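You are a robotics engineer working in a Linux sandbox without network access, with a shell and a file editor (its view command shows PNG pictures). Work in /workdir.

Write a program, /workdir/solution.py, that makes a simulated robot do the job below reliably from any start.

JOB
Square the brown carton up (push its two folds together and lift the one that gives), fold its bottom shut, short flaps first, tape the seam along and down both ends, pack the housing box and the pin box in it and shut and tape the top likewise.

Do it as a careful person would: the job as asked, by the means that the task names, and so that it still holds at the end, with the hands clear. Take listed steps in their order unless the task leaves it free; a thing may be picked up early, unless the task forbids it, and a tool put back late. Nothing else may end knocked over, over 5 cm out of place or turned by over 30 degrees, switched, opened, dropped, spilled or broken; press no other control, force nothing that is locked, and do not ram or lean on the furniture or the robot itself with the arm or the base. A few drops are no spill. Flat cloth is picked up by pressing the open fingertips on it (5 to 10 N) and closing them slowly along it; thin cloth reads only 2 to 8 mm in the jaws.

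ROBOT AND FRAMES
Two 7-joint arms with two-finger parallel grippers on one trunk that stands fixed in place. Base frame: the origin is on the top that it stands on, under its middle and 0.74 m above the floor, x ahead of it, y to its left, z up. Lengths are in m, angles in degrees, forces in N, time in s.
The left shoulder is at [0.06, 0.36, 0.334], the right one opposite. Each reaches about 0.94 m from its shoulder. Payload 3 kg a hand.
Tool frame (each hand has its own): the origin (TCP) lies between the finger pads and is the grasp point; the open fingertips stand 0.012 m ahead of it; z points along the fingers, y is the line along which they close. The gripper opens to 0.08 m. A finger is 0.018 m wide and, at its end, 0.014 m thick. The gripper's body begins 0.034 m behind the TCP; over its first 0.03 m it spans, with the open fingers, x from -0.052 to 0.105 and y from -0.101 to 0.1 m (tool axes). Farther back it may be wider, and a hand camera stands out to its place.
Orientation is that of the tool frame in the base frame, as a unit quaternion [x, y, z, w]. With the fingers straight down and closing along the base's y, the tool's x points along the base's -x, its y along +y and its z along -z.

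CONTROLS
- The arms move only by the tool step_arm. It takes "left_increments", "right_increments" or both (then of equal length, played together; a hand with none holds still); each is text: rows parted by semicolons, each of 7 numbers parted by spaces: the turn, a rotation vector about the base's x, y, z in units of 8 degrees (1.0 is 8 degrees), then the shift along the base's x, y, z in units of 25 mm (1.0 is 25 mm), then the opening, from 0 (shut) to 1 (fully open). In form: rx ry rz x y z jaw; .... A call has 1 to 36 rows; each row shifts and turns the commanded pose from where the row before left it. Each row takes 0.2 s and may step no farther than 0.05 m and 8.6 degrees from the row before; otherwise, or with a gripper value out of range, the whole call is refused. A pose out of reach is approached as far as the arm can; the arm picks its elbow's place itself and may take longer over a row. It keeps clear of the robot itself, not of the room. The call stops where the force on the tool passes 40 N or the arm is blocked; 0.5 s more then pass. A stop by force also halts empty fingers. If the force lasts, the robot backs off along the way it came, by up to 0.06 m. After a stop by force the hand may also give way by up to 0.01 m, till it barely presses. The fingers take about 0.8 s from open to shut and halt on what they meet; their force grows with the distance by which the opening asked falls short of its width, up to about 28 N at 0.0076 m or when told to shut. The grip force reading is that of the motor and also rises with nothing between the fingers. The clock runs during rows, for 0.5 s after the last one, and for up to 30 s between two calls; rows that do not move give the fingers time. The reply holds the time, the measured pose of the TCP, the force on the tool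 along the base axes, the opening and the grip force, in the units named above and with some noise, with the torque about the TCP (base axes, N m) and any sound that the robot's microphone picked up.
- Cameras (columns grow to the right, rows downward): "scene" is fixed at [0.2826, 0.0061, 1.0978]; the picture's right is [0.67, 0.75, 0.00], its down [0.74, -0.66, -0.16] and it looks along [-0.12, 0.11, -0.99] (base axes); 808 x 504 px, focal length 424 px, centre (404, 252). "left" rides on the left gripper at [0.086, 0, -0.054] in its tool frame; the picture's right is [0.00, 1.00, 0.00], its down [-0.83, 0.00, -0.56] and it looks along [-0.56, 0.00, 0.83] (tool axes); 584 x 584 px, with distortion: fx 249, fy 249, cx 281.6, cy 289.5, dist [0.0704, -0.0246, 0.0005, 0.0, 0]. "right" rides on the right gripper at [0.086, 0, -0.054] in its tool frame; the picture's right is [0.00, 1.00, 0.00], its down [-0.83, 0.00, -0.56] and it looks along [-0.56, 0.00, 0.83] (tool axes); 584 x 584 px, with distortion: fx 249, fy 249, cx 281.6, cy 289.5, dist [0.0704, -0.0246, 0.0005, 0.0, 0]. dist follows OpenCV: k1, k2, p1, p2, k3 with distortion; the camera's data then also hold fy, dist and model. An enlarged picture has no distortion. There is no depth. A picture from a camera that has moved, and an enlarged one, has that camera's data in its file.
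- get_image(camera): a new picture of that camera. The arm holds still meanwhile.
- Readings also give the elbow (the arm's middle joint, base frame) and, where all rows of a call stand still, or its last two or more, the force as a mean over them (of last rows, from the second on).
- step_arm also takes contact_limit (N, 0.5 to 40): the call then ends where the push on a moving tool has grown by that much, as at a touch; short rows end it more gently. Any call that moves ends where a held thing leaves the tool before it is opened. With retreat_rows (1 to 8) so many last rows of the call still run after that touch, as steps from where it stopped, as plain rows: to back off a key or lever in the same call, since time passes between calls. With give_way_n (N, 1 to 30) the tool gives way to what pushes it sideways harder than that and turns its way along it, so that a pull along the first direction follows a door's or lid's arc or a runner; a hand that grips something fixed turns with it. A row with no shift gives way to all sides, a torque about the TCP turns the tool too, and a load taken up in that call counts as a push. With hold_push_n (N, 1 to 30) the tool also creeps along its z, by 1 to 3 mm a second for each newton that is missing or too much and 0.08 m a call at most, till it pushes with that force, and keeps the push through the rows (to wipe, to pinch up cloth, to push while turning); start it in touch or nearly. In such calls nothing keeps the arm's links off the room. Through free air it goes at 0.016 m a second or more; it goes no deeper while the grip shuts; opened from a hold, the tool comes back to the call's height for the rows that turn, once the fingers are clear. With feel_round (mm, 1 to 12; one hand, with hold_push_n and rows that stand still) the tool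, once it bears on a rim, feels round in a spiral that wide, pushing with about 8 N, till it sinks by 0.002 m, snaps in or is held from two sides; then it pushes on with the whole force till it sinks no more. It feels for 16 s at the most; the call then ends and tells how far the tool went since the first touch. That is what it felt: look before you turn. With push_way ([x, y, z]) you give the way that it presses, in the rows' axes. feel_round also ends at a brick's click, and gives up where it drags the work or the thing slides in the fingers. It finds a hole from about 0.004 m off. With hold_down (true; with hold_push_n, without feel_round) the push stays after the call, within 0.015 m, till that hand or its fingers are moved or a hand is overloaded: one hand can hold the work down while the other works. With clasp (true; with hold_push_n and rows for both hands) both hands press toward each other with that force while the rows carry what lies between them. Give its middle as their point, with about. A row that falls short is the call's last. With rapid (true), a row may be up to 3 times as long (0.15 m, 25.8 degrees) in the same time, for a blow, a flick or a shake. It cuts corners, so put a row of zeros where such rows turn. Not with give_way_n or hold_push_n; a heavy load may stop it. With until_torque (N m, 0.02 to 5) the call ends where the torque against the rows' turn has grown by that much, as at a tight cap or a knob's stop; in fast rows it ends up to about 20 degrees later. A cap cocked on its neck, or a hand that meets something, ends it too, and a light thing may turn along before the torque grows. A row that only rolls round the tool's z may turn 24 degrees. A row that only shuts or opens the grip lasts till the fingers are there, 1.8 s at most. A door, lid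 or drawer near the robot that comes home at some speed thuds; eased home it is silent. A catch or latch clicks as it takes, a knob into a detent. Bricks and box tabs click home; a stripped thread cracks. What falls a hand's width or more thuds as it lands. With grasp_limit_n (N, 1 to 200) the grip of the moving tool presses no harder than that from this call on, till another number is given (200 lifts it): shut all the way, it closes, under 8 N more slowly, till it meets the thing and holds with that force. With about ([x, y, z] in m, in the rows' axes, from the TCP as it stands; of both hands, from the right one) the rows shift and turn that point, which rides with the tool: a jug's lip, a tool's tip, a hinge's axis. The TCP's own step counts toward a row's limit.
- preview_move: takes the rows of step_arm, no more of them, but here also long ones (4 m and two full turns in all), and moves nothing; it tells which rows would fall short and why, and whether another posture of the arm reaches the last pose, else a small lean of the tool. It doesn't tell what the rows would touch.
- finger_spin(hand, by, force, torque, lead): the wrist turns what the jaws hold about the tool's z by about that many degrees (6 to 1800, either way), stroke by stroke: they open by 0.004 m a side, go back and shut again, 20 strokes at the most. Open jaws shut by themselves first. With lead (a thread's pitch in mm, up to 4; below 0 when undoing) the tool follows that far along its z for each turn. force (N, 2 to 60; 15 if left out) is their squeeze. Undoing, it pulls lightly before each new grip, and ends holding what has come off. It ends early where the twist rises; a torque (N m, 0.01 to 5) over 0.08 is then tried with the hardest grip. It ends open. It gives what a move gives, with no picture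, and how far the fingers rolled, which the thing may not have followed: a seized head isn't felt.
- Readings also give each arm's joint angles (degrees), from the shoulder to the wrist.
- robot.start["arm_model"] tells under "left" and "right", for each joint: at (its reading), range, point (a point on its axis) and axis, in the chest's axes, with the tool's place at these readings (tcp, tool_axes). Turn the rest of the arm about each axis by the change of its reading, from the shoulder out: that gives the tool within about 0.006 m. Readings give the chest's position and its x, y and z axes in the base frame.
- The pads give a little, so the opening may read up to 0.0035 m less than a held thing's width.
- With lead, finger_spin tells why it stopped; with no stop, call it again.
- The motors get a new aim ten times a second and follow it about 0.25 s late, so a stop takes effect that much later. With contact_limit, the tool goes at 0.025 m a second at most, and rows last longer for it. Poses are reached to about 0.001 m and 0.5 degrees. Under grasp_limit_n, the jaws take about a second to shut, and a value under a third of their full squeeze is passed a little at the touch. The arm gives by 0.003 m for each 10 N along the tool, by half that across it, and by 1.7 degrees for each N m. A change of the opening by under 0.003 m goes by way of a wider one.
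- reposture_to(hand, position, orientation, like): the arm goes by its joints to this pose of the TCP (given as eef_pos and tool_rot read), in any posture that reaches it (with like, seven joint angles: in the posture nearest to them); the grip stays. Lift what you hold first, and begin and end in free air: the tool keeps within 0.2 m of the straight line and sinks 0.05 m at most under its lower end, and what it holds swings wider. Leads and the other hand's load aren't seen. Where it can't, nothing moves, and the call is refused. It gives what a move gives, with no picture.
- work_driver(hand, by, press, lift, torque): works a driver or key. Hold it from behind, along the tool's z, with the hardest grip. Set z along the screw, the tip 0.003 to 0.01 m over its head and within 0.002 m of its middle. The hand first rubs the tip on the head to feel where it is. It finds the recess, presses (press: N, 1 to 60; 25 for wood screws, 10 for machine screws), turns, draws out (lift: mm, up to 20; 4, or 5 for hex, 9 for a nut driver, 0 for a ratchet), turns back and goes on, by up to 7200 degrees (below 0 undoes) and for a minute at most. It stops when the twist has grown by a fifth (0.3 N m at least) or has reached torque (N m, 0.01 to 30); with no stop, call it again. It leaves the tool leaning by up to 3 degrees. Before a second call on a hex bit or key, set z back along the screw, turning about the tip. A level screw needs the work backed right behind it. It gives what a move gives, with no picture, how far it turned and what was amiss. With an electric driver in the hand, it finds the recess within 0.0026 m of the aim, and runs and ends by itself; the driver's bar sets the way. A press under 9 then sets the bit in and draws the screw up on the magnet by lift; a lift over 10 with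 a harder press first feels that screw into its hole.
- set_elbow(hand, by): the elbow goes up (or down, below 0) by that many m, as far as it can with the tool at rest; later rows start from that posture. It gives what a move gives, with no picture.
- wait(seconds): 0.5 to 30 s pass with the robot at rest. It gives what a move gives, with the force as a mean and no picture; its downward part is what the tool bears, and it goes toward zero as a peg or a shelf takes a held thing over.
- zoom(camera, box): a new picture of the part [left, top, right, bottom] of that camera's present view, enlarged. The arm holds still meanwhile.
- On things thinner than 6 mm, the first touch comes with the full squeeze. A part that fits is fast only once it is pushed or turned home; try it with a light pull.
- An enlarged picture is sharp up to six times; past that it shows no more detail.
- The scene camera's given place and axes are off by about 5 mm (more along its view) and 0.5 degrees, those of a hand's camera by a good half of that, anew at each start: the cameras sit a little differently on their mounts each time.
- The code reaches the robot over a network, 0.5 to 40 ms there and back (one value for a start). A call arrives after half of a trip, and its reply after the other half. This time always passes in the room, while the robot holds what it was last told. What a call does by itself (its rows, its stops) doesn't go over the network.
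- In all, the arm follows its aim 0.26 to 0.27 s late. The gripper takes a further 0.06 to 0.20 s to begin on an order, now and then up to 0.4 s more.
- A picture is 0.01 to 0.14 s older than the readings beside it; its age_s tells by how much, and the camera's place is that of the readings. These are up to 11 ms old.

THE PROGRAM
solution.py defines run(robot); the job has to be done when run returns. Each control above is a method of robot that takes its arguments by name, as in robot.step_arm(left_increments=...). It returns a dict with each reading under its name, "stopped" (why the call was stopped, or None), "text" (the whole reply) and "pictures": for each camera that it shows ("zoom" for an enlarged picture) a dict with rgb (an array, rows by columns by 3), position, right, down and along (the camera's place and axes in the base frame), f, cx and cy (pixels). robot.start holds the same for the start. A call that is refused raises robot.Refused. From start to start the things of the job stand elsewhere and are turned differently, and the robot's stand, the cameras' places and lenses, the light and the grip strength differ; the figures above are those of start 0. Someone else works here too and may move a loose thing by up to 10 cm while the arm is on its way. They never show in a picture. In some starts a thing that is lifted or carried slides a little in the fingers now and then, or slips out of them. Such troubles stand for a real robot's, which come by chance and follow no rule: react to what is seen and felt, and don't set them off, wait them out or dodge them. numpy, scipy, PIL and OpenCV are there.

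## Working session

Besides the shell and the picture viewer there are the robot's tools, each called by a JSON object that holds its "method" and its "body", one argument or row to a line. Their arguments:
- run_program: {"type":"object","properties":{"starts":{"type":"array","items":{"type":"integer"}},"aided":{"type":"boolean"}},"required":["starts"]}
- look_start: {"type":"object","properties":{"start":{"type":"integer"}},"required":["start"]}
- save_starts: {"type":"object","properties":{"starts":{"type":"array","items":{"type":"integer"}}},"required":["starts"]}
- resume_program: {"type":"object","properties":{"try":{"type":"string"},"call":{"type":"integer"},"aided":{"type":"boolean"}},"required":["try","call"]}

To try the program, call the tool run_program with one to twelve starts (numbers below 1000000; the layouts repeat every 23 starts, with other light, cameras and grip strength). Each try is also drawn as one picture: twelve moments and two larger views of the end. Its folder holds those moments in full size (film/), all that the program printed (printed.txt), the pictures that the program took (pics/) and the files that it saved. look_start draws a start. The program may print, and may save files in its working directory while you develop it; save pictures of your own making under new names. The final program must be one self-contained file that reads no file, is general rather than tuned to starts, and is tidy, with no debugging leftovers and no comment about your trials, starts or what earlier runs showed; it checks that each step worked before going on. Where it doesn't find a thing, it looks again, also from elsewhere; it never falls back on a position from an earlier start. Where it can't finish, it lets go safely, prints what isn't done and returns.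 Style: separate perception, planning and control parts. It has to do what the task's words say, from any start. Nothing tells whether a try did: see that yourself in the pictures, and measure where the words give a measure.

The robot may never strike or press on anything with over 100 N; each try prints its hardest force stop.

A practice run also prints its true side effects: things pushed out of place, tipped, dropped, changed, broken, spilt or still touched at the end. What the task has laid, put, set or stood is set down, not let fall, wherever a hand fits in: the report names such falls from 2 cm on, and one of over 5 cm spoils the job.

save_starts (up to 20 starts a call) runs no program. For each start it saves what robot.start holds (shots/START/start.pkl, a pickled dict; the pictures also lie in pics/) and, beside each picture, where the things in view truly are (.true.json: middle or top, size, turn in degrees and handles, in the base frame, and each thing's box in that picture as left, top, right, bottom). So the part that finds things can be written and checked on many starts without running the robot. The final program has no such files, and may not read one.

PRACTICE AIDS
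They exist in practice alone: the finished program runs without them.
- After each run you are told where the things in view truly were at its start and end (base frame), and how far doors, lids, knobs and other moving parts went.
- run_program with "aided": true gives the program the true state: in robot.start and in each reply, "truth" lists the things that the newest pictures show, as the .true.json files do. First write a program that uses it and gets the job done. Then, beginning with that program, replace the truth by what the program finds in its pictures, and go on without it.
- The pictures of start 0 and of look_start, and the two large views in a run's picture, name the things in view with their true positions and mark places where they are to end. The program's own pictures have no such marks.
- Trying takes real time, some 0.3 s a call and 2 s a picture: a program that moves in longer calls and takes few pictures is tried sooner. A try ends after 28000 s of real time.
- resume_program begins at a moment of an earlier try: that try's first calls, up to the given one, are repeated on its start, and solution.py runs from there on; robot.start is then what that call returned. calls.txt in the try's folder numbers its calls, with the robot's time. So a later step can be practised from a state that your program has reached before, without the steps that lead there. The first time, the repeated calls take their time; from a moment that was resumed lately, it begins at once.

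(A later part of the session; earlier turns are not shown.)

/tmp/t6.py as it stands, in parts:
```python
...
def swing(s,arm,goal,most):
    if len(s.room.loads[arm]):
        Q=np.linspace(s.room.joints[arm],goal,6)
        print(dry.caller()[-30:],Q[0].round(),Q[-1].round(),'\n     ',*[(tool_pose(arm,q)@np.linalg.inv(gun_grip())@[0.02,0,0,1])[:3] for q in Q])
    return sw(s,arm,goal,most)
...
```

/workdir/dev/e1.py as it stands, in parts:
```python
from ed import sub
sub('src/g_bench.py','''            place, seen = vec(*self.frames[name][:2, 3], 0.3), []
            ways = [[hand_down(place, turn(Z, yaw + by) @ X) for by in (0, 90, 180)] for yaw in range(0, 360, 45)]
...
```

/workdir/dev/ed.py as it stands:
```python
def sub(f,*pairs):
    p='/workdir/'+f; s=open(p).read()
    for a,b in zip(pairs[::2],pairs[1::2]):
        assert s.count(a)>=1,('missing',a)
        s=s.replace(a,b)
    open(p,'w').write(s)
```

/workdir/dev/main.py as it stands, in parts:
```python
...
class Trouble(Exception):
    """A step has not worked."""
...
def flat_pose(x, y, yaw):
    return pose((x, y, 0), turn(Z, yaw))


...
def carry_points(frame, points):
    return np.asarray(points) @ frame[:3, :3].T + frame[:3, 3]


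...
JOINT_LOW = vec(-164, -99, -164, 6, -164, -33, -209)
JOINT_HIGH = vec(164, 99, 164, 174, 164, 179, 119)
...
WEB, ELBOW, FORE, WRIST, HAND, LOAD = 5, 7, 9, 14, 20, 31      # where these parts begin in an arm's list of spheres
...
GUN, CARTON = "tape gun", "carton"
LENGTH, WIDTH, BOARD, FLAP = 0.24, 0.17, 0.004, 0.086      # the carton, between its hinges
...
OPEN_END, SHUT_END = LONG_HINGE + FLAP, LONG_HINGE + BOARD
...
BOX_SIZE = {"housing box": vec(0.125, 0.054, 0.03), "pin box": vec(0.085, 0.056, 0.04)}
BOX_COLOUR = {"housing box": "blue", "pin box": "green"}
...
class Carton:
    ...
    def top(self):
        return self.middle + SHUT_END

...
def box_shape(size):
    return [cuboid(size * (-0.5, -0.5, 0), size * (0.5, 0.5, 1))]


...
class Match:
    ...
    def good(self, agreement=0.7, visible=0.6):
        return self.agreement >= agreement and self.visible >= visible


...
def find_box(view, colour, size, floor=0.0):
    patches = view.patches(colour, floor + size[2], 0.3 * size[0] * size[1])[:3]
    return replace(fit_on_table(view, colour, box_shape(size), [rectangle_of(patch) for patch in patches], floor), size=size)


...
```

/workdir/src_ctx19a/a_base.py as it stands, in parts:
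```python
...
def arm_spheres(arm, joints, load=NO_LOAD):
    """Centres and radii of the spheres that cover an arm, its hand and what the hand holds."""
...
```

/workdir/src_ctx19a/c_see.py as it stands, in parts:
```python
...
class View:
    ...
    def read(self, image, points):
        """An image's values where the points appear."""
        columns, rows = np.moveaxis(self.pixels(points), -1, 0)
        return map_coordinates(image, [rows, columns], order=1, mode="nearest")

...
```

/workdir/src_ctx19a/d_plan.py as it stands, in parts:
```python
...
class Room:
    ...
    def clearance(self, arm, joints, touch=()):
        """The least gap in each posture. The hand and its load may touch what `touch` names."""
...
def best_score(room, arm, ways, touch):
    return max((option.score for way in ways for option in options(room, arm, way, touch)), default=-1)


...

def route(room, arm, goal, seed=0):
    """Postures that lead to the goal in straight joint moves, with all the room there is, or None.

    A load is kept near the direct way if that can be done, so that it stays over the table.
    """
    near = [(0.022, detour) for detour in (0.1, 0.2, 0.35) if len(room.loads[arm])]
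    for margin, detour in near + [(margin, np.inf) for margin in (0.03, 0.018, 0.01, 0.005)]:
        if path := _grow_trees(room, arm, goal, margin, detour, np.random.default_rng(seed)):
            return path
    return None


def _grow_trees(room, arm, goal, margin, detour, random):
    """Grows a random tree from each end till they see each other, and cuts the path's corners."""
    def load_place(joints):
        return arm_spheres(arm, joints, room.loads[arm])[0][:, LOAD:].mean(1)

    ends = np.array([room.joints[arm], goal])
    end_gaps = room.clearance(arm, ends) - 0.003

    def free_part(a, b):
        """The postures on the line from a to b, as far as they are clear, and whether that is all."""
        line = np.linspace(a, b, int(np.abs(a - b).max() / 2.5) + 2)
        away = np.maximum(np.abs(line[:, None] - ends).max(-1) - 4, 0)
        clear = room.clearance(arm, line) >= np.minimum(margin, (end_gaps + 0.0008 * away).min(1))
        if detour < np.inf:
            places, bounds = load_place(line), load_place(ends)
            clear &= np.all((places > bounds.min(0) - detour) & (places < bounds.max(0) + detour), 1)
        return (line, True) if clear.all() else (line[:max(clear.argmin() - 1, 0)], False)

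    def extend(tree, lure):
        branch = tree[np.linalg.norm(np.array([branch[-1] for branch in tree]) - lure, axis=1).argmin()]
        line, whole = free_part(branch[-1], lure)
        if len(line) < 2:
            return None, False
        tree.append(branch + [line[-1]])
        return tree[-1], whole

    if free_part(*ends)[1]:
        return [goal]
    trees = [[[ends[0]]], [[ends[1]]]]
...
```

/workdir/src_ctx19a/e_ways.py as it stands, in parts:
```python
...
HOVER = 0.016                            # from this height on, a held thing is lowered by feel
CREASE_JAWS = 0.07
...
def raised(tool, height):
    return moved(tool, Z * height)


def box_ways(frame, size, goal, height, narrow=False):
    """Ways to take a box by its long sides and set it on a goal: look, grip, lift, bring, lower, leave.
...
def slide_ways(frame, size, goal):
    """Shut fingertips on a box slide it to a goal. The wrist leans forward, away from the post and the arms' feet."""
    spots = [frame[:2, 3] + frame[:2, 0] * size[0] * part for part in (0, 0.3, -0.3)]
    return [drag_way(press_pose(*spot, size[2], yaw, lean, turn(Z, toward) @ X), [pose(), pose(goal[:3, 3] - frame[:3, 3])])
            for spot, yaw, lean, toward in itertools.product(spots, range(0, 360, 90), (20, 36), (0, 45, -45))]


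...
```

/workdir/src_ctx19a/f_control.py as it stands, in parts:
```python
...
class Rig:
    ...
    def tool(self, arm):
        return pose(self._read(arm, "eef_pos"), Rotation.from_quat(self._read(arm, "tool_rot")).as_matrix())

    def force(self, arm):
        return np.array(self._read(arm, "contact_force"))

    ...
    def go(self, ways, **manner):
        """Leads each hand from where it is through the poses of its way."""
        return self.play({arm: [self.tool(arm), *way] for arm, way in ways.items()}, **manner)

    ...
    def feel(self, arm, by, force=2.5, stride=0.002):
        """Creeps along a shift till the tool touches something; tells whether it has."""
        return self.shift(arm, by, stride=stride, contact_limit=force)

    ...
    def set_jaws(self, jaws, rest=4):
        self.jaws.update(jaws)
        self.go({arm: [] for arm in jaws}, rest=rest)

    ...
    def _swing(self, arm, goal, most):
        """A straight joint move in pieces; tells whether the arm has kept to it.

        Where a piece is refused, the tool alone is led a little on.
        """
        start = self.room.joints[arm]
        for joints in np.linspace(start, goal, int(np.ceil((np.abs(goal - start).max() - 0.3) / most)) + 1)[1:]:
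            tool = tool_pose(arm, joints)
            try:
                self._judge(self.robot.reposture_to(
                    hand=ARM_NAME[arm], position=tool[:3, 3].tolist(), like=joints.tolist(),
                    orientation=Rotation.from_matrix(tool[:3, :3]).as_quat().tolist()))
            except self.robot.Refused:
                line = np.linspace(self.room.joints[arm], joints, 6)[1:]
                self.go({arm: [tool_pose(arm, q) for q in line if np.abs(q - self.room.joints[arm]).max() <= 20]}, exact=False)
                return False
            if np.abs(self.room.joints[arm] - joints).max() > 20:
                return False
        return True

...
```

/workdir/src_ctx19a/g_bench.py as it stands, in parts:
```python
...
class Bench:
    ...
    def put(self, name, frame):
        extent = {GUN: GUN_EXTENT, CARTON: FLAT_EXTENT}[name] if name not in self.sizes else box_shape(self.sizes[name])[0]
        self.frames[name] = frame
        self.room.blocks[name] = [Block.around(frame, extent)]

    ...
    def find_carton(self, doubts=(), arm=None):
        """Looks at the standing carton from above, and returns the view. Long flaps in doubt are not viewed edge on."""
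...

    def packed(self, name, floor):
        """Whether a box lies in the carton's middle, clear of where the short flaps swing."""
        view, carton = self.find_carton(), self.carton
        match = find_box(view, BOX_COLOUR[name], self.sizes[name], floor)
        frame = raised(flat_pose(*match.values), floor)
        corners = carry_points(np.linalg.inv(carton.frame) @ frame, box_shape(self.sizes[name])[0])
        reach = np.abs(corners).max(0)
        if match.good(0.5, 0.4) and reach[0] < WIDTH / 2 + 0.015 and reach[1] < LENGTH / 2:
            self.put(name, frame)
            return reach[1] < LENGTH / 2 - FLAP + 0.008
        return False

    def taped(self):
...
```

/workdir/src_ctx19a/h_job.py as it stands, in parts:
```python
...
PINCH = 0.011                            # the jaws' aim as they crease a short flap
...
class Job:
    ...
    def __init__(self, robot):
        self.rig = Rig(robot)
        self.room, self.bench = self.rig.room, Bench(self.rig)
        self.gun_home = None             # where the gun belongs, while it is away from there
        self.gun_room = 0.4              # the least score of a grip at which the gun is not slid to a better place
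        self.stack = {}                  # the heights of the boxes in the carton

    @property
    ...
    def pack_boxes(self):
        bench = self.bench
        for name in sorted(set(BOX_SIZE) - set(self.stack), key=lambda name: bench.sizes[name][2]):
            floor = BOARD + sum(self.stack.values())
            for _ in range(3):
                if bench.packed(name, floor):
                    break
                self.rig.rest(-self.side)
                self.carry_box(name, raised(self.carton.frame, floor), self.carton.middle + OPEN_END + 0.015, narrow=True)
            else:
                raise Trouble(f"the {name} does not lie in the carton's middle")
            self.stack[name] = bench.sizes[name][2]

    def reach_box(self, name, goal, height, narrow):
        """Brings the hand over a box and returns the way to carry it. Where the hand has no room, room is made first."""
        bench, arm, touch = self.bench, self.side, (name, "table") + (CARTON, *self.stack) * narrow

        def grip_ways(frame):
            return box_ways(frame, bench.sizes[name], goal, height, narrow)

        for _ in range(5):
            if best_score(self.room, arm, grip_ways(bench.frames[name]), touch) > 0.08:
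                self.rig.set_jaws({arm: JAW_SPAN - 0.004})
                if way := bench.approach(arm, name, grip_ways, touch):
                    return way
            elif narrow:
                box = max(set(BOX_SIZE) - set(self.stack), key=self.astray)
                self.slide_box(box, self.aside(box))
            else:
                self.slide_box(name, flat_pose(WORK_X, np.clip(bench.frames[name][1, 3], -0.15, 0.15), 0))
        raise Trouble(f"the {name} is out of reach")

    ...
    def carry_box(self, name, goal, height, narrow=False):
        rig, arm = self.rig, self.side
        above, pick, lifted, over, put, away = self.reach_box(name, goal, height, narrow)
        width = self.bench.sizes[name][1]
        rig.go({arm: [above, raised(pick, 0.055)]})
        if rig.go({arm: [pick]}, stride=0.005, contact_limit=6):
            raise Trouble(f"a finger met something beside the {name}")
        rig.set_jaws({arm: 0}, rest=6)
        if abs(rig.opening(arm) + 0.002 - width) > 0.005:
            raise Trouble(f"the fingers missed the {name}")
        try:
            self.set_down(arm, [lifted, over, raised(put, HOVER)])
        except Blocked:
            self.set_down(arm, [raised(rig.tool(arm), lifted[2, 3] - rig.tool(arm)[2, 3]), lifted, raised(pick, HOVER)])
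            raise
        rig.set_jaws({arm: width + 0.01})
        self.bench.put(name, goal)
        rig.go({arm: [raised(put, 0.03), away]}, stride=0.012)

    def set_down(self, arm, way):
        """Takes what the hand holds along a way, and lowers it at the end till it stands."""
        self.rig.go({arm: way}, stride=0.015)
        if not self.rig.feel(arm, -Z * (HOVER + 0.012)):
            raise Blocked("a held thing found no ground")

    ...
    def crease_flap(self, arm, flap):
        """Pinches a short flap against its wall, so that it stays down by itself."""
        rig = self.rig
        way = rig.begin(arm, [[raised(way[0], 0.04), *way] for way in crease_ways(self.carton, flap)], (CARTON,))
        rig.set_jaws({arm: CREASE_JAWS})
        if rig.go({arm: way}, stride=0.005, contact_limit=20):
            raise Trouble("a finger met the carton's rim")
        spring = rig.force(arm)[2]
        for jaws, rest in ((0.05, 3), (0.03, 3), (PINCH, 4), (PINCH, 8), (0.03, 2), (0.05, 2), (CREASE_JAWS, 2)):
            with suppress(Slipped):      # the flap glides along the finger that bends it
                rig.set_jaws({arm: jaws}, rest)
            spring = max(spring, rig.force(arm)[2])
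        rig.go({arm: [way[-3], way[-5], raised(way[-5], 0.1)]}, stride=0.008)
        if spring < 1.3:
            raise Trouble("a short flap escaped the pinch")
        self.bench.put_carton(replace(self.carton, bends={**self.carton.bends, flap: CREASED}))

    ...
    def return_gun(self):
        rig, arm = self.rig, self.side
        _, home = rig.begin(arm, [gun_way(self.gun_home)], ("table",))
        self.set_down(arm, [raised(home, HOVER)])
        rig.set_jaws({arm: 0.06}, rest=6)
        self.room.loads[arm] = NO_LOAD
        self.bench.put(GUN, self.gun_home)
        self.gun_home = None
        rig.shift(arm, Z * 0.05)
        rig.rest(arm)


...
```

```bash
cd /workdir && cat src/c_see.py
```

```text
# ======================================================================================
# Perception
# ======================================================================================

@dataclass
class Colour:
    low: float                           # hue in degrees, in the plane of log red/green and log blue/green
    high: float
    least_tint: float
    convex: bool = False                 # are its patches
    fringe: float = 2                    # pixels that blur may take off a patch


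COLOURS = {"brown": Colour(-72, -35, 0.26, fringe=5), "red": Colour(-25, 15, 0.33), "gun": Colour(-68, 15, 0.22),
           "green": Colour(170, 225, 0.2, convex=True), "blue": Colour(90, 135, 0.24, convex=True)}
BLEED = 2                                # pixels that blur may add to a patch


def tint_of(rgb):
    """Each pixel's colour as a complex number, with the picture's grey at zero."""
    light = np.log(cv2.GaussianBlur(rgb.astype(np.float32), (0, 0), 0.8) + 6)
    tint = light[..., 0] - light[..., 1] + 1j * (light[..., 2] - light[..., 1])
    pale = tint[(rgb[..., 1] > 50) & (rgb.max(-1) < 245) & (np.abs(tint + 0.07j) < 0.22)]
    if len(pale) < 500:
        return tint
    grey = np.median(pale.real) + 1j * np.percentile(pale.imag, 75)
    return tint - pale[np.argsort(np.abs(pale - grey))[:len(pale) // 3]].mean()


class View:
    """A picture, its camera, and the spheres of the robot that may hide things in it."""

    def __init__(self, picture, blockers, correction=np.eye(4)):
        self.rgb = np.asarray(picture["rgb"])
        self.tint = tint_of(self.rgb)
        self.frame = pose(picture["position"], np.column_stack([picture[k] for k in ("right", "down", "along")])) @ correction
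        self.focal = vec(picture["f"], picture.get("fy", picture["f"]))
        self.centre = vec(picture["cx"], picture["cy"])
        self.lens = picture.get("dist", (0, 0, 0, 0, 0))
        self.blockers = blockers
        self._masks, self._distances = {}, {}

    def _plane(self, points):
        local = (points - self.frame[:3, 3]) @ self.frame[:3, :3]
        return local[..., :2] / np.maximum(local[..., 2:], 1e-3)

    def pixels(self, points):
        plane = self._plane(points)
        r2 = np.minimum((plane ** 2).sum(-1, keepdims=True), 3.0)
        k1, k2, p1, p2, k3 = self.lens
        skew = vec(p2, p1)
        plane = plane * (1 + r2 * (k1 + r2 * (k2 + r2 * k3)) + 2 * (plane @ skew)[..., None]) + r2 * skew
        return self.centre + self.focal * plane

    def read(self, image, points):
        """An image's values where the points appear."""
        columns, rows = np.moveaxis(self.pixels(points), -1, 0)
        return map_coordinates(image, [rows, columns], order=1, mode="nearest")

    def framed(self, points):
        pixels = self.pixels(points)
        return np.all((pixels > 4) & (pixels < vec(*self.rgb.shape[1::-1]) - 5), -1)

    def shows(self, points):
        """Which of the points lie in the picture with no part of the robot before them."""
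        rays, centres = points - self.frame[:3, 3], self.blockers[:, :3] - self.frame[:3, 3]
        nearest = np.clip(rays @ centres.T / (rays ** 2).sum(1)[:, None], 0, 1)
        misses = np.linalg.norm(rays[:, None] * nearest[..., None] - centres, axis=-1) > self.blockers[:, 3]
        return self.framed(points) & misses.all(1)

    def mask(self, colour):
        if colour not in self._masks:
            wanted = COLOURS[colour]
            hue = (np.degrees(np.angle(self.tint)) - wanted.low) % 360
            raw = ((hue < wanted.high - wanted.low) & (np.abs(self.tint) > wanted.least_tint)).astype(np.uint8)
            raw = cv2.morphologyEx(raw, cv2.MORPH_CLOSE, np.ones((5, 5), np.uint8))
            filled = np.zeros_like(raw)
            for contour in cv2.findContours(raw, cv2.RETR_EXTERNAL, cv2.CHAIN_APPROX_SIMPLE)[0]:
                if cv2.contourArea(contour) > 20:
                    cv2.fillPoly(filled, [cv2.convexHull(contour) if wanted.convex else contour], 1)
            self._masks[colour] = filled
        return self._masks[colour]

    def edge_distance(self, colour, points):
        """How many pixels the points lie outside the colour's patches (negative inside)."""
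        if colour not in self._distances:
            mask = self.mask(colour)
            inside, outside = (cv2.distanceTransform(m, cv2.DIST_L2, cv2.DIST_MASK_PRECISE) for m in (mask, 1 - mask))
            signed = np.clip(np.where(mask > 0, 0.5 - inside, outside - 0.5), -500, 500)
            self._distances[colour] = cv2.GaussianBlur(signed, (0, 0), 1.0)
        return self.read(self._distances[colour], points)

    def outline(self, solids):
        """Points on the solids' common outline, as weights of their corners."""
        flat = [(self._plane(solid) * self.focal).astype(np.float32) for solid in solids]
        rings = [cv2.convexHull(points, returnPoints=False)[:, 0] for points in flat]
        firsts = np.cumsum([0] + [len(solid) for solid in solids])
        weights = []
        for solid, points, ring, first in zip(solids, flat, rings, firsts):
            others = [p[r] for p, r in zip(flat, rings) if p is not points]
            for a, b in zip(ring, np.roll(ring, -1)):
                edge = points[b] - points[a]
                outward = vec(edge[1], -edge[0]) / (np.linalg.norm(edge) + 1e-9)
                count = int(min(np.linalg.norm(edge) / 5, 50) + 0.5)
                for part in (np.arange(count) + 0.5) / max(count, 1):
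                    probe = self._plane(solid[a] * (1 - part) + solid[b] * part) * self.focal + 2.5 * outward
                    if all(cv2.pointPolygonTest(other, tuple(probe), False) < 0 for other in others):
                        weights.append(np.zeros(firsts[-1]))
                        weights[-1][[first + a, first + b]] = 1 - part, part
        return np.reshape(weights, (-1, firsts[-1]))

    def patches(self, colour, height, least_area):
        """The colour's patches, taken to lie at a height: corners (x, y) of each, largest first."""
        cell = 0.004
        grid = np.stack([*np.mgrid[-0.3:0.8:cell, -0.95:0.95:cell]], -1)
        points = np.dstack([grid, np.full(grid.shape[:2], height)])
        top_view = (self.read(self.mask(colour), points) * self.framed(points)).astype(np.uint8)
        contours = cv2.findContours(top_view, cv2.RETR_EXTERNAL, cv2.CHAIN_APPROX_SIMPLE)[0]
        large = [c for c in contours if cv2.contourArea(c) * cell ** 2 > least_area]
        return [grid[c[:, 0, 1], c[:, 0, 0]].astype(np.float32) for c in sorted(large, key=cv2.contourArea)[::-1]]


@dataclass
class Match:
    values: np.ndarray
    agreement: float                     # share of the visible outline that lies on the colour's edge
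    visible: float                       # share of the outline that is in view
    stray: float = 1.0                   # share of the visible outline that lies far from that edge
    size: np.ndarray = None              # of a box, as it lies

    def good(self, agreement=0.7, visible=0.6):
        return self.agreement >= agreement and self.visible >= visible


def fit(view, colour, shape_of, guess, spread, reach=20):
    """Lays a shape's outline on the edge of a colour, by robust Gauss-Newton steps.

    shape_of(values) gives the solids, and `spread` tells how far each value may be from
    its guess. Edges farther than about `reach` pixels don't draw the outline.
    """
    def misses(trial):
        return view.edge_distance(colour, shown @ np.vstack(shape_of(trial)))

    guess, spread = np.array(guess, float), np.array(spread, float)
    values = guess.copy()
    for scale in np.r_[np.geomspace(reach, 1.2, 12), 1.2, 1.2]:
        solids = shape_of(values)
        outline, corners = view.outline(solids), np.vstack(solids)
        shown = outline[view.shows(outline @ corners)]
        if len(shown) < 12:
            return Match(values, 0.0, 0.0)
        now = misses(values)
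        slopes = np.column_stack([(misses(values + 0.01 * step) - now) / 0.01 for step in np.diag(spread)])
        now = now - np.clip(np.median(now), -BLEED, COLOURS[colour].fringe)
        trust = 1 / (scale * 1.5 * (1 + (now / scale / 1.5) ** 2)) ** 2
        values = values - spread * np.linalg.solve(slopes.T @ (slopes * trust[:, None]) + np.eye(len(guess)),
                                                   slopes.T @ (trust * now) + (values - guess) / spread)
    near = max(2.5, 0.0025 * view.focal[0] / np.linalg.norm(corners.mean(0) - view.frame[:3, 3]))
    return Match(values, np.mean(np.abs(now) < near), len(shown) / len(outline), np.mean(np.abs(now) > 8))


def rectangle_of(patch):
    """Middle (x, y) of a patch and the direction of its long side."""
    (x, y), (a, b), angle = cv2.minAreaRect(patch)
    return vec(x, y, angle if a > b else angle + 90)


def placed(frame, solids):
    return [carry_points(frame, solid) for solid in solids]


def fit_on_table(view, colour, solids, guesses, height=0.0):
    """The best match (x, y, yaw) of a rigid shape, tried from each guess."""
    def shape_of(values):
        return placed(moved(flat_pose(*values), Z * height), solids)
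    matches = [fit(view, colour, shape_of, guess, (0.04, 0.04, 20)) for guess in guesses]
    return max(matches, key=lambda m: m.agreement * min(m.visible, 0.5), default=Match(np.zeros(3), 0.0, 0.0))


def find_box(view, colour, size, floor=0.0):
    patches = view.patches(colour, floor + size[2], 0.3 * size[0] * size[1])[:3]
    return replace(fit_on_table(view, colour, box_shape(size), [rectangle_of(patch) for patch in patches], floor), size=size)


def find_gun(view):
    """Takes each red patch for the roll's hub and swings the handle round it."""
    along_handle = np.linspace(HANDLE.mean(0) - X * 0.06, HANDLE.mean(0) + X * 0.06, 12)
    guesses = []
    for patch in view.patches("red", 2 * GUN_HALF_THICKNESS, 0.0015)[:4]:
        hub = rectangle_of(patch)[:2]
        trials = [vec(*(hub - (turn(Z, yaw) @ ROLL)[:2]), yaw) for yaw in range(0, 360, 4)]
        hits = [view.read(view.mask("red"), carry_points(flat_pose(*t), along_handle) + Z * 0.04).mean() for t in trials]
        if max(hits) > 0.3:
            guesses.append(trials[np.argmax(hits)])
    return fit_on_table(view, "gun", gun_shape(), guesses, GUN_HALF_THICKNESS)


def find_flat_carton(view):
    """The flat carton's middle, and the yaw at which its length runs along y."""
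    guesses = []
    for patch in view.patches("brown", 2 * BOARD, 0.04)[:2]:
        x, y, yaw = rectangle_of(patch)
        guesses += [(x, y + shift, wrap(yaw, 90)) for shift in (0, -0.05, 0.05)]
    return fit_on_table(view, "brown", placed(pose(-Y * WIDTH / 2), tube_shape(2, LEFT)), guesses)


def giving_side(view, frame):
    """The side of the fold that gives: the slits in the flat carton's upper layer lie off it."""
    def darkest(side):
        band = np.array([[(x, -side * (LENGTH - WIDTH) / 2 + dy, 3 * BOARD) for dy in np.arange(-0.014, 0.015, 0.001)]
                         for x in np.r_[0.065:0.125:0.01, -0.125:-0.065:0.01]])
        band = carry_points(frame, band)
        shades = view.read(view.rgb[..., 0], band[view.shows(band[:, 14])]).astype(float)
        return np.median(shades.min(1) / (np.median(shades, 1) + 1)) if len(shades) else 1.0
    return min((LEFT, RIGHT), key=darkest)


def find_leaflet(views):
    """Sweeps a leaning sheet through the views till its small brown drawings coincide.

    Returns the sheet's frame and the span along it in which it may stand, or None.
    """
    def drawings(view):
        _, labels, stats, _ = cv2.connectedComponentsWithStats(view.mask("brown"))
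        return (stats[:, cv2.CC_STAT_AREA] < 3000)[labels].astype(np.uint8)

    def shared(frame):
        points = carry_points(frame, sheet)
        return sheet[np.all([view.read(mask, points) * view.framed(points) for view, mask in zip(views, masks)], 0), 1]

    masks = [drawings(view) for view in views]
    sheet = np.array([(0, y, z) for y in np.arange(-0.5, 0.5, 0.008) for z in np.arange(0.03, 0.26, 0.012)])
    frames = [flat_pose(x, 0, yaw) @ pose(rotation=turn(Y, LEAFLET_LEAN))
              for x in np.arange(0.3, 0.6, 0.006) for yaw in range(-24, 25, 2)]
    frame = max(frames, key=lambda f: len(shared(f)))
    found = shared(frame)
    if len(found) < 60:
        return None
    first, last = np.percentile(found, (3, 97))
    return frame, last + 0.02 - LEAFLET_WIDTH, first - 0.02 + LEAFLET_WIDTH


def brown_shifts(view, place):
    """Shifts that lead from a place to itself and to the middle of each large brown patch at its height."""
    return [np.zeros(2)] + [rectangle_of(patch)[:2] - place[:2] for patch in view.patches("brown", place[2], 0.02)[:2]]


def first_good(matches):
    """The first of the matches that leaves no doubt, or else the best one."""
    seen = []
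    for match in matches:
        if match.good(0.85):
            return match
        seen.append(match)
    return max(seen, key=lambda match: match.agreement * min(match.visible, 0.6))


def fit_tube(view, frame, side, opening):
    """The carton on its long wall, near a frame: values x, y, yaw and how far it is open."""
    def shape_of(values):
        return placed(flat_pose(*values[:3]), tube_shape(values[3], side))
    middle = carry_points(frame, tube_shape(opening, side)[0].mean(0))
    return first_good(fit(view, "brown", shape_of, (*frame[:2, 3] + shift, yaw_of(frame), guess), (0.04, 0.04, 15, 10), 40)
                      for shift in brown_shifts(view, middle) for guess in dict.fromkeys((opening, 2, 20, 50, 90)))


def fit_carton(view, guess, doubts=()):
    """The standing carton near a guess, and how well it matches. `doubts` are flaps that may be bent otherwise."""
    def carton_of(values):
        return Carton(*values[:3], guess.middle, values[3], dict(zip(guess.bends, values[4:])))

    def match_with(shift, bends):
        return fit(view, "brown", lambda values: carton_of(values).shape(),
                   [*vec(guess.x, guess.y) + shift, guess.yaw, guess.shear, *bends.values()],
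                   [0.04, 0.04, 15, 3 if max(bends.values()) > 80 else 10, *(6 if 10 < b < 80 else 1 for b in bends.values())], 40)

    def likeliest(shift):
        """Other bends than those of the guess have to match clearly better."""
        matches = [match_with(shift, bends) for bends in states]
        return max(matches, key=lambda m: m.agreement - 2 * m.stray + 0.06 * (m is matches[0]))

    states = [guess.bends] + [{**guess.bends, flap: bend} for flap in doubts
                              for bend in ((0, 22, SPRUNG) if flap in LONG_FLAPS else (0, SPRUNG)) if abs(bend - guess.bends[flap]) > 12]
    if doubts == LONG_FLAPS:
        states += [{**guess.bends, **dict.fromkeys(doubts, bend)} for bend in (SPRUNG, 90)]
    match = first_good(map(likeliest, brown_shifts(view, vec(guess.x, guess.y, guess.top))))
    return carton_of(match.values), match


def camera_correction(view, seen, true):
    """The shift and tilt of a camera, in its own frame, which share the move of a place from `seen` to `true`."""
    seen, true = carry_points(np.linalg.inv(view.frame), [seen, true])
    half = (true - seen) / 2
    return pose(half, turn(np.cross(seen, half) / (seen @ seen), np.degrees(1)))


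def tape_share(view, carton, places, across):
    """The share of places on the carton whose colour differs from the bare board on both sides."""
    points = carry_points(carton.frame, [[vec(*place) + X * x for x in (-across, 0, across)] for place in places])
    points = points[view.shows(points.reshape(-1, 3)).reshape(-1, 3).all(1)]
    if len(points) < len(places) / 2:
        return 0.0
    tint = view.read(cv2.blur(view.tint.real, (5, 5)), points) + 1j * view.read(cv2.blur(view.tint.imag, (5, 5)), points)
    return np.mean(np.abs(tint[:, ::2] - tint[:, 1:2]).min(1) > 0.065)


def seam_taped(view, carton):
    return tape_share(view, carton, [(0, y, carton.top) for y in np.linspace(-0.105, 0.105, 15)], 0.05) > 0.9


def end_taped(view, carton, end):
    places = [(0, end * (LENGTH / 2 + BOARD), carton.top - depth) for depth in np.linspace(0.018, 0.04, 10)]
    return tape_share(view, carton, places, 0.05) > 0.75
```

```bash
cd /workdir && python3 - <<'E'
import sys; sys.path.insert(0,'dev')
s=open('src/d_plan.py').read()
i=s.index('def route(')
s=s[:i]+'''def route(room, arm, goal, seed=0):
    """Postures that lead to the goal in straight joint moves, with all the room there is, or None.

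    A load is kept low and near the direct way if that can be done, so that it stays over the table.
    """
    loaded, ends = len(room.loads[arm]) > 0, np.array([room.joints[arm], goal])
    near = [(0.022, detour) for detour in (0.1, 0.2, 0.35) if loaded]
    for margin, detour in near + [(margin, np.inf) for margin in (0.03, 0.018, 0.01, 0.005)]:
        random = np.random.default_rng(seed)
        if path := Passage(room, arm, ends, margin, detour).search(random):
            return (Passage(room, arm, ends, 0.03).tauten(path, random) if loaded else path)[1:]
    return None


class Passage:
    """The postures between two ends that keep a margin of room, and a load within a detour."""

    def __init__(self, room, arm, ends, margin, detour=np.inf):
        self.room, self.arm, self.ends, self.margin, self.detour = room, arm, ends, margin, detour
        self.end_gaps = room.clearance(arm, ends) - 0.003

    def load_places(self, joints):
        return arm_spheres(self.arm, joints, self.room.loads[self.arm])[0][:, LOAD:].mean(1)

    def free_part(self, a, b):
        """The postures on the line from a to b, as far as they are clear, and whether that is all."""
        line = np.linspace(a, b, int(np.abs(a - b).max() / 2.5) + 2)
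        away = np.maximum(np.abs(line[:, None] - self.ends).max(-1) - 4, 0)
        clear = self.room.clearance(self.arm, line) >= np.minimum(self.margin, (self.end_gaps + 0.0008 * away).min(1))
        if self.detour < np.inf:
            places, bounds = self.load_places(line), self.load_places(self.ends)
            clear &= np.all((places > bounds.min(0) - self.detour) & (places < bounds.max(0) + self.detour), 1)
        return (line, True) if clear.all() else (line[:max(clear.argmin() - 1, 0)], False)

    def search(self, random):
        """Grows a random tree from each end till they see each other, and cuts the path's corners."""
        def extend(tree, lure):
            branch = tree[np.linalg.norm(np.array([branch[-1] for branch in tree]) - lure, axis=1).argmin()]
            line, whole = self.free_part(branch[-1], lure)
            if len(line) < 2:
                return None, False
            tree.append(branch + [line[-1]])
            return tree[-1], whole

        if self.free_part(*self.ends)[1]:
            return list(self.ends)
        trees = [[[end]] for end in self.ends]
        for i in range(1200):
            own, other = trees[i % 2], trees[1 - i % 2]
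            branch, _ = extend(own, nudged(own[random.integers(len(own))][-1], random.uniform(5, 35), random))
            reply, met = extend(other, branch[-1]) if branch else (None, False)
            if met:
                path = (branch + reply[-2::-1])[::-1 if i % 2 else 1]
                for _ in range(80):
                    first, last = np.sort(random.integers(0, len(path), 2))
                    if last > first + 1 and self.free_part(path[first], path[last])[1]:
                        path = path[:first + 1] + path[last:]
                return path
        return None

    def tauten(self, path, random):
        """Nudges a path's corners wherever that takes the load a shorter way, lower and less far ahead."""
        def cost(*corners):
            line = np.vstack([np.linspace(a, b, 6) for a, b in zip(corners, corners[1:])])
            places = self.load_places(line)
            peril = np.maximum(places[1:, 2], 0.12) + 3 * np.maximum(np.abs(places[1:, 0] - 0.17) - 0.07, 0)
            return peril @ (np.linalg.norm(np.diff(places, axis=0), axis=1) + 0.002 * np.linalg.norm(np.diff(line, axis=0), axis=1))

        path = path[:1] + [joints for a, b in zip(path, path[1:]) for joints in pieces(a, b, 45)]
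        for i in list(range(1, len(path) - 1)) * 400:
            before, corner, after = path[i - 1:i + 2]
            trial = nudged(corner + random.uniform(0, 0.2) * ((before + after) / 2 - corner), random.uniform(1, 6), random)
            if cost(before, trial, after) < cost(before, corner, after):
                if self.free_part(before, trial)[1] and self.free_part(trial, after)[1]:
                    path[i] = trial
        return path


def nudged(joints, by, random):
    return np.clip(joints + random.normal(0, by, 7), JOINT_LOW + 5, JOINT_HIGH - 5)


def pieces(start, goal, most):
    """The postures that part a straight joint move into equal pieces."""
    return np.linspace(start, goal, int(np.ceil((np.abs(goal - start).max() - 0.3) / most)) + 1)[1:]
'''
open('src/d_plan.py','w').write(s)
from ed import sub
sub('src/f_control.py','''        start = self.room.joints[arm]
        for joints in np.linspace(start, goal, int(np.ceil((np.abs(goal - start).max() - 0.3) / most)) + 1)[1:]:
''','''        for joints in pieces(self.room.joints[arm], goal, most):
''')
E
python3 dev/build.py; export OMP_NUM_THREADS=1 OPENBLAS_NUM_THREADS=1; time python3 dev/gunshow.py
```

```text
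0 0 corners 7 len 0.59 deg 172 zmax 0.21 zmean 0.13 xmax 0.25 ymax 0.68 gap 0.026 t 2.3
0 1 corners 6 len 1.00 deg 222 zmax 0.32 zmean 0.18 xmax 0.26 ymax 0.63 gap -0.023 t 9.5
0 2 corners 8 len 0.73 deg 204 zmax 0.14 zmean 0.11 xmax 0.31 ymax 0.70 gap 0.026 t 3.8
0 3 corners 9 len 1.00 deg 245 zmax 0.23 zmean 0.15 xmax 0.24 ymax 0.64 gap -0.025 t 9.1
13 0 corners 9 len 1.12 deg 255 zmax 0.32 zmean 0.23 xmax 0.47 ymax 0.55 gap 0.012 t 16.2
13 1 corners 6 len 0.83 deg 172 zmax 0.32 zmean 0.15 xmax 0.26 ymax 0.74 gap 0.022 t 7.1
13 2 corners 6 len 1.98 deg 222 zmax 0.14 zmean 0.10 xmax 0.70 ymax 0.82 gap 0.024 t 15.3
13 3 corners 9 len 0.64 deg 174 zmax 0.23 zmean 0.12 xmax 0.27 ymax 0.64 gap -0.012 t 5.4
20 0 corners 6 len 0.62 deg 186 zmax 0.21 zmean 0.14 xmax 0.30 ymax 0.64 gap 0.023 t 4.4
20 1 corners 6 len 1.09 deg 189 zmax 0.32 zmean 0.18 xmax 0.41 ymax 0.54 gap -0.016 t 11.3
20 2 corners 8 len 0.53 deg 169 zmax 0.14 zmean 0.11 xmax 0.25 ymax 0.65 gap 0.024 t 5.5
20 3 corners 7 len 0.92 deg 227 zmax 0.23 zmean 0.18 xmax 0.26 ymax 0.54 gap -0.019 t 8.4
3 0 corners 8 len 1.50 deg 256 zmax 0.38 zmean 0.17 xmax 0.33 ymax 0.72 gap 0.013 t 9.7
3 1 corners 6 len 0.82 deg 191 zmax 0.32 zmean 0.13 xmax 0.30 ymax 0.70 gap -0.000 t 6.1
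3 2 corners 10 len 1.15 deg 295 zmax 0.24 zmean 0.17 xmax 0.41 ymax 0.47 gap 0.017 t 10.5
3 3 corners 7 len 0.62 deg 179 zmax 0.23 zmean 0.12 xmax 0.40 ymax 0.57 gap -0.011 t 3.0
4 0 corners 6 len 1.17 deg 247 zmax 0.22 zmean 0.15 xmax 0.36 ymax 0.67 gap 0.014 t 12.1
4 1 corners 5 len 0.65 deg 173 zmax 0.32 zmean 0.14 xmax 0.25 ymax 0.67 gap 0.001 t 2.0
4 2 corners 7 len 1.33 deg 242 zmax 0.21 zmean 0.13 xmax 0.33 ymax 0.72 gap 0.010 t 13.2
4 3 corners 5 len 0.66 deg 162 zmax 0.23 zmean 0.13 xmax 0.34 ymax 0.65 gap -0.002 t 2.4
7 0 corners 6 len 0.62 deg 186 zmax 0.21 zmean 0.14 xmax 0.30 ymax 0.64 gap 0.023 t 4.2
7 1 corners 6 len 1.09 deg 189 zmax 0.32 zmean 0.18 xmax 0.41 ymax 0.54 gap -0.016 t 10.3
7 2 corners 8 len 0.53 deg 169 zmax 0.14 zmean 0.11 xmax 0.25 ymax 0.65 gap 0.024 t 5.1
7 3 corners 7 len 0.92 deg 227 zmax 0.23 zmean 0.18 xmax 0.26 ymax 0.54 gap -0.019 t 9.2
real	3m7.023s
user	3m5.591s
sys	0m0.394s
```

View /workdir/view/a.png

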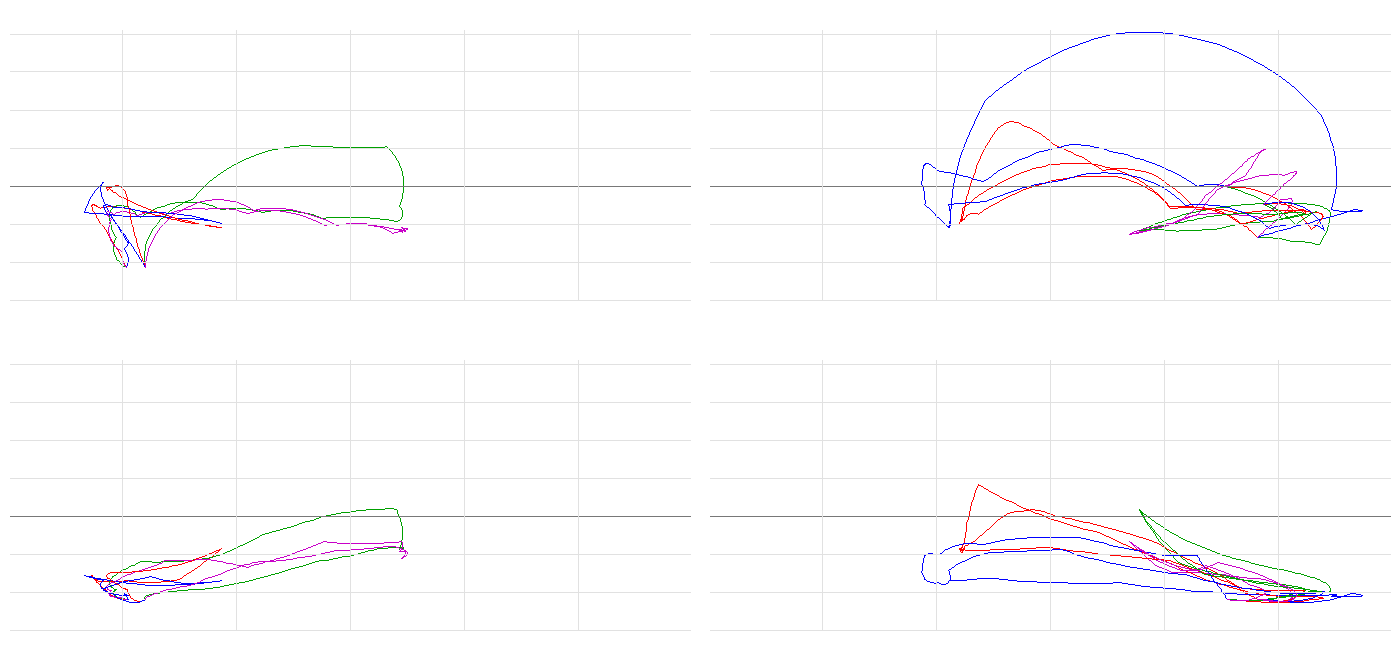

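```bash
cd /workdir && cp src_ctx19a/d_plan.py src_ctx19a/f_control.py src/ && python3 - <<'E'
import sys; sys.path.insert(0,'dev')
from ed import sub
sub('src/h_job.py',
'''        self.stack = {}                  # the heights of the boxes in the carton
''','''        self.packed = set()              # the boxes in the carton
''',
'''        for name in sorted(set(BOX_SIZE) - set(self.stack), key=lambda name: bench.sizes[name][2]):
            floor = BOARD + sum(self.stack.values())
            for _ in range(3):
                if bench.packed(name, floor):
                    break
                self.rig.rest(-self.side)
                self.carry_box(name, raised(self.carton.frame, floor), self.carton.middle + OPEN_END + 0.015, narrow=True)
            else:
                raise Trouble(f"the {name} does not lie in the carton's middle")
            self.stack[name] = bench.sizes[name][2]
''','''        for name in sorted(set(BOX_SIZE) - self.packed, key=lambda name: bench.sizes[name][2]):
            floor = max([BOARD] + [bench.top(box) for box in self.packed if abs(bench.in_carton(box)[1]) < 0.025])
            for _ in range(3):
                if bench.find_packed(name, floor):
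                    break
                self.rig.rest(-self.side)
                self.carry_box(name, raised(self.carton.frame, floor), self.carton.middle + OPEN_END + 0.015, narrow=True)
            else:
                raise Trouble(f"the {name} does not lie in the carton")
            self.packed.add(name)
''',
'''        bench, arm, touch = self.bench, self.side, (name, "table") + (CARTON, *self.stack) * narrow

        def grip_ways(frame):
            return box_ways(frame, bench.sizes[name], goal, height, narrow)
''','''        bench, arm, touch = self.bench, self.side, (name, "table") + (CARTON, *self.packed) * narrow

        def grip_ways(frame):
            return [way for way in box_ways(frame, bench.sizes[name], goal, height, narrow)
                    if best_score(self.room, arm, [way[:2]], (name, "table")) > 0]
''',
'''set(BOX_SIZE) - set(self.stack)''','''set(BOX_SIZE) - self.packed''',
'''        rig.go({arm: [above, raised(pick, 0.055)]})
        if rig.go({arm: [pick]}, stride=0.005, contact_limit=6):
''','''        rig.go({arm: [above]}, rest=3)
        if rig.go({arm: [pick]}, stride=0.005, contact_limit=6):
''',
'''        try:
            self.set_down(arm, [lifted, over, raised(put, HOVER)])
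        except Blocked:
            self.set_down(arm, [raised(rig.tool(arm), lifted[2, 3] - rig.tool(arm)[2, 3]), lifted, raised(pick, HOVER)])
            raise
''','''        try:
            self.set_down(arm, [lifted, over], put, max([0] + [self.bench.top(box) - goal[2, 3] for box in self.packed]))
        except Blocked:
            self.set_down(arm, [raised(rig.tool(arm), lifted[2, 3] - rig.tool(arm)[2, 3]), lifted], pick)
            raise
''',
'''    def set_down(self, arm, way):
        """Takes what the hand holds along a way, and lowers it at the end till it stands."""
        self.rig.go({arm: way}, stride=0.015)
        if not self.rig.feel(arm, -Z * (HOVER + 0.012)):
''','''    def set_down(self, arm, way, end, clutter=0):
        """Takes what the hand holds along a way, and lowers it till it stands: at the end, or on `clutter` that high."""
        self.rig.go({arm: [*way, raised(end, clutter + HOVER)]}, stride=0.015)
        if not self.rig.feel(arm, -Z * (clutter + HOVER + 0.012)):
''',
'''self.set_down(arm, [raised(home, HOVER)])''','''self.set_down(arm, [], home)''',
'''        if rig.go({arm: way}, stride=0.005, contact_limit=20):
            raise Trouble("a finger met the carton's rim")
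        spring = rig.force(arm)[2]
        for jaws, rest in ((0.05, 3), (0.03, 3), (PINCH, 4), (PINCH, 8), (0.03, 2), (0.05, 2), (CREASE_JAWS, 2)):
            with suppress(Slipped):      # the flap glides along the finger that bends it
                rig.set_jaws({arm: jaws}, rest)
''','''        if rig.go({arm: way}, stride=0.005, contact_limit=20) and rig.tool(arm)[2, 3] > way[-3][2, 3]:
            raise Trouble("a finger met the carton's rim")
        spring = rig.force(arm)[2]
        for jaws, rest in ((0.05, 3), (0.03, 3), (PINCH, 4), (PINCH, 8), (0.03, 2), (0.05, 2), (CREASE_JAWS, 2)):
            with suppress(Slipped):      # the flap glides along the finger that bends it
                rig.set_jaws({arm: jaws}, rest)
''')
sub('src/g_bench.py',
'''    def packed(self, name, floor):
        """Whether a box lies in the carton's middle, clear of where the short flaps swing."""
        view, carton = self.find_carton(), self.carton
        match = find_box(view, BOX_COLOUR[name], self.sizes[name], floor)
        frame = raised(flat_pose(*match.values), floor)
        corners = carry_points(np.linalg.inv(carton.frame) @ frame, box_shape(self.sizes[name])[0])
        reach = np.abs(corners).max(0)
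        if match.good(0.5, 0.4) and reach[0] < WIDTH / 2 + 0.015 and reach[1] < LENGTH / 2:
            self.put(name, frame)
            return reach[1] < LENGTH / 2 - FLAP + 0.008
        return False
''','''    def top(self, name):
        return self.frames[name][2, 3] + self.sizes[name][2]

    def in_carton(self, name):
        return carry_points(np.linalg.inv(self.carton.frame), self.frames[name][:3, 3])

    def find_packed(self, name, floor):
        """Looks for a box in the carton, and tells whether it is there."""
        match = find_box(self.find_carton(), BOX_COLOUR[name], self.sizes[name], floor)
        frame = raised(flat_pose(*match.values), floor)
        place = carry_points(np.linalg.inv(self.carton.frame), frame[:3, 3])
        inside = match.good(0.3, 0.4) and np.all(np.abs(place[:2]) < (WIDTH / 2 - 0.01, LENGTH / 2 - 0.01))
        if inside:
            self.put(name, frame)
        return inside
''')
sub('src/e_ways.py','(20, 36), (0, 45, -45))','(20, 36), (0, 45, -45, 80, -80))')
E
grep -n "find_box\|FAULT\|While\|thud" runs/108_start6/log.txt | tail -30 | cut -c1-200; grep -n "stack" dev/*.py | grep -v "main.py\|vstack\|hstack\|column_stack\|np.stack\|dstack"
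```

```text
361:   [558|pic43] find_box [0.0, 0.0, 0.0] a0.00 v0.00 | pinbox:[0.265, -0.368, 0.02],-180.0
362:   [558|pic43] find_box [0.0, 0.0, 0.0] a0.00 v0.00 | pinbox:[0.265, -0.368, 0.02],-180.0
363:   [558|pic43] find_box [0.212, -0.033, 178.857] a1.00 v1.00 | housingbox:[0.213, -0.033, 0.022],-1.0
364:   [558|pic43] find_box [0.212, -0.035, 187.072] a0.29 v1.00 | housingbox:[0.213, -0.033, 0.022],-1.0
365:   [558|pic43] find_box [0.249, -0.046, 177.125] a0.74 v1.00 | housingbox:[0.213, -0.033, 0.022],-1.0
369:   [561|pic44] find_box [0.0, 0.0, 0.0] a0.00 v0.00 | pinbox:[0.265, -0.368, 0.02],-180.0
370:   [561|pic44] find_box [0.0, 0.0, 0.0] a0.00 v0.00 | pinbox:[0.265, -0.368, 0.02],-180.0
371:   [561|pic44] find_box [0.0, 0.0, 0.0] a0.00 v0.00 | pinbox:[0.265, -0.368, 0.02],-180.0
372:   [561|pic44] find_box [0.208, -0.01, 177.544] a1.00 v1.00 | housingbox:[0.209, -0.01, 0.022],-2.0
373:   [561|pic44] find_box [0.209, -0.012, 5.721] a0.30 v1.00 | housingbox:[0.209, -0.01, 0.022],-2.0
374:   [561|pic44] find_box [0.245, -0.022, 175.758] a0.79 v1.00 | housingbox:[0.209, -0.01, 0.022],-2.0
378:   [568|pic45] find_box [0.0, 0.0, 0.0] a0.00 v0.00 | pinbox:[0.265, -0.368, 0.02],-180.0
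379:   [568|pic45] find_box [0.0, 0.0, 0.0] a0.00 v0.00 | pinbox:[0.265, -0.368, 0.02],-180.0
380:   [568|pic45] find_box [0.0, 0.0, 0.0] a0.00 v0.00 | pinbox:[0.265, -0.368, 0.02],-180.0
381:   [568|pic45] find_box [0.223, 0.012, 181.535] a1.00 v1.00 | housingbox:[0.221, 0.011, 0.022],2.0
382:   [568|pic45] find_box [0.223, 0.01, 172.668] a0.27 v1.00 | housingbox:[0.221, 0.011, 0.022],2.0
383:   [568|pic45] find_box [0.186, 0.002, 2.836] a0.78 v1.00 | housingbox:[0.221, 0.011, 0.022],2.0
388:While trying to pack the boxes: stopped (left hand): the force on the tool passed its limit at 44 N (the readings are from after the stop); the commanded pose is now the measured one.
392:   [581|pic46] find_box [0.0, 0.0, 0.0] a0.00 v0.00 | housingbox:[0.213, 0.034, 0.022],0.0
393:While trying to pack the boxes: the housing box is out of reach.
396:   [595|pic47] find_box [0.213, 0.035, 180.287] a1.00 v1.00 | housingbox:[0.213, 0.034, 0.022],0.0
397:While trying to pack the boxes: the housing box is out of reach.
400:   [603|pic48] find_box [0.212, 0.035, 180.183] a1.00 v1.00 | housingbox:[0.213, 0.034, 0.022],0.0
401:While trying to pack the boxes: the housing box is out of reach.
404:   [617|pic49] find_box [0.212, 0.035, 0.638] a1.00 v1.00 | housingbox:[0.213, 0.034, 0.022],0.0
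405:While trying to pack the boxes: the housing box is out of reach.
408:   [626|pic50] find_box [0.213, 0.035, 180.495] a1.00 v1.00 | housingbox:[0.213, 0.034, 0.022],0.0
409:While trying to pack the boxes: the housing box is out of reach.
412:   [640|pic51] find_box [0.213, 0.035, 180.069] a1.00 v1.00 | housingbox:[0.213, 0.034, 0.022],0.0
413:While trying to pack the boxes: the housing box is out of reach.
dev/faults.py:20:            elif job.carton and job.carton.middle<0.1 and len(job.stack)<2 and rig.jaws[arm]==0 and rig.opening(arm)>0.028: now=('first','second')[len(job.stack)]
```

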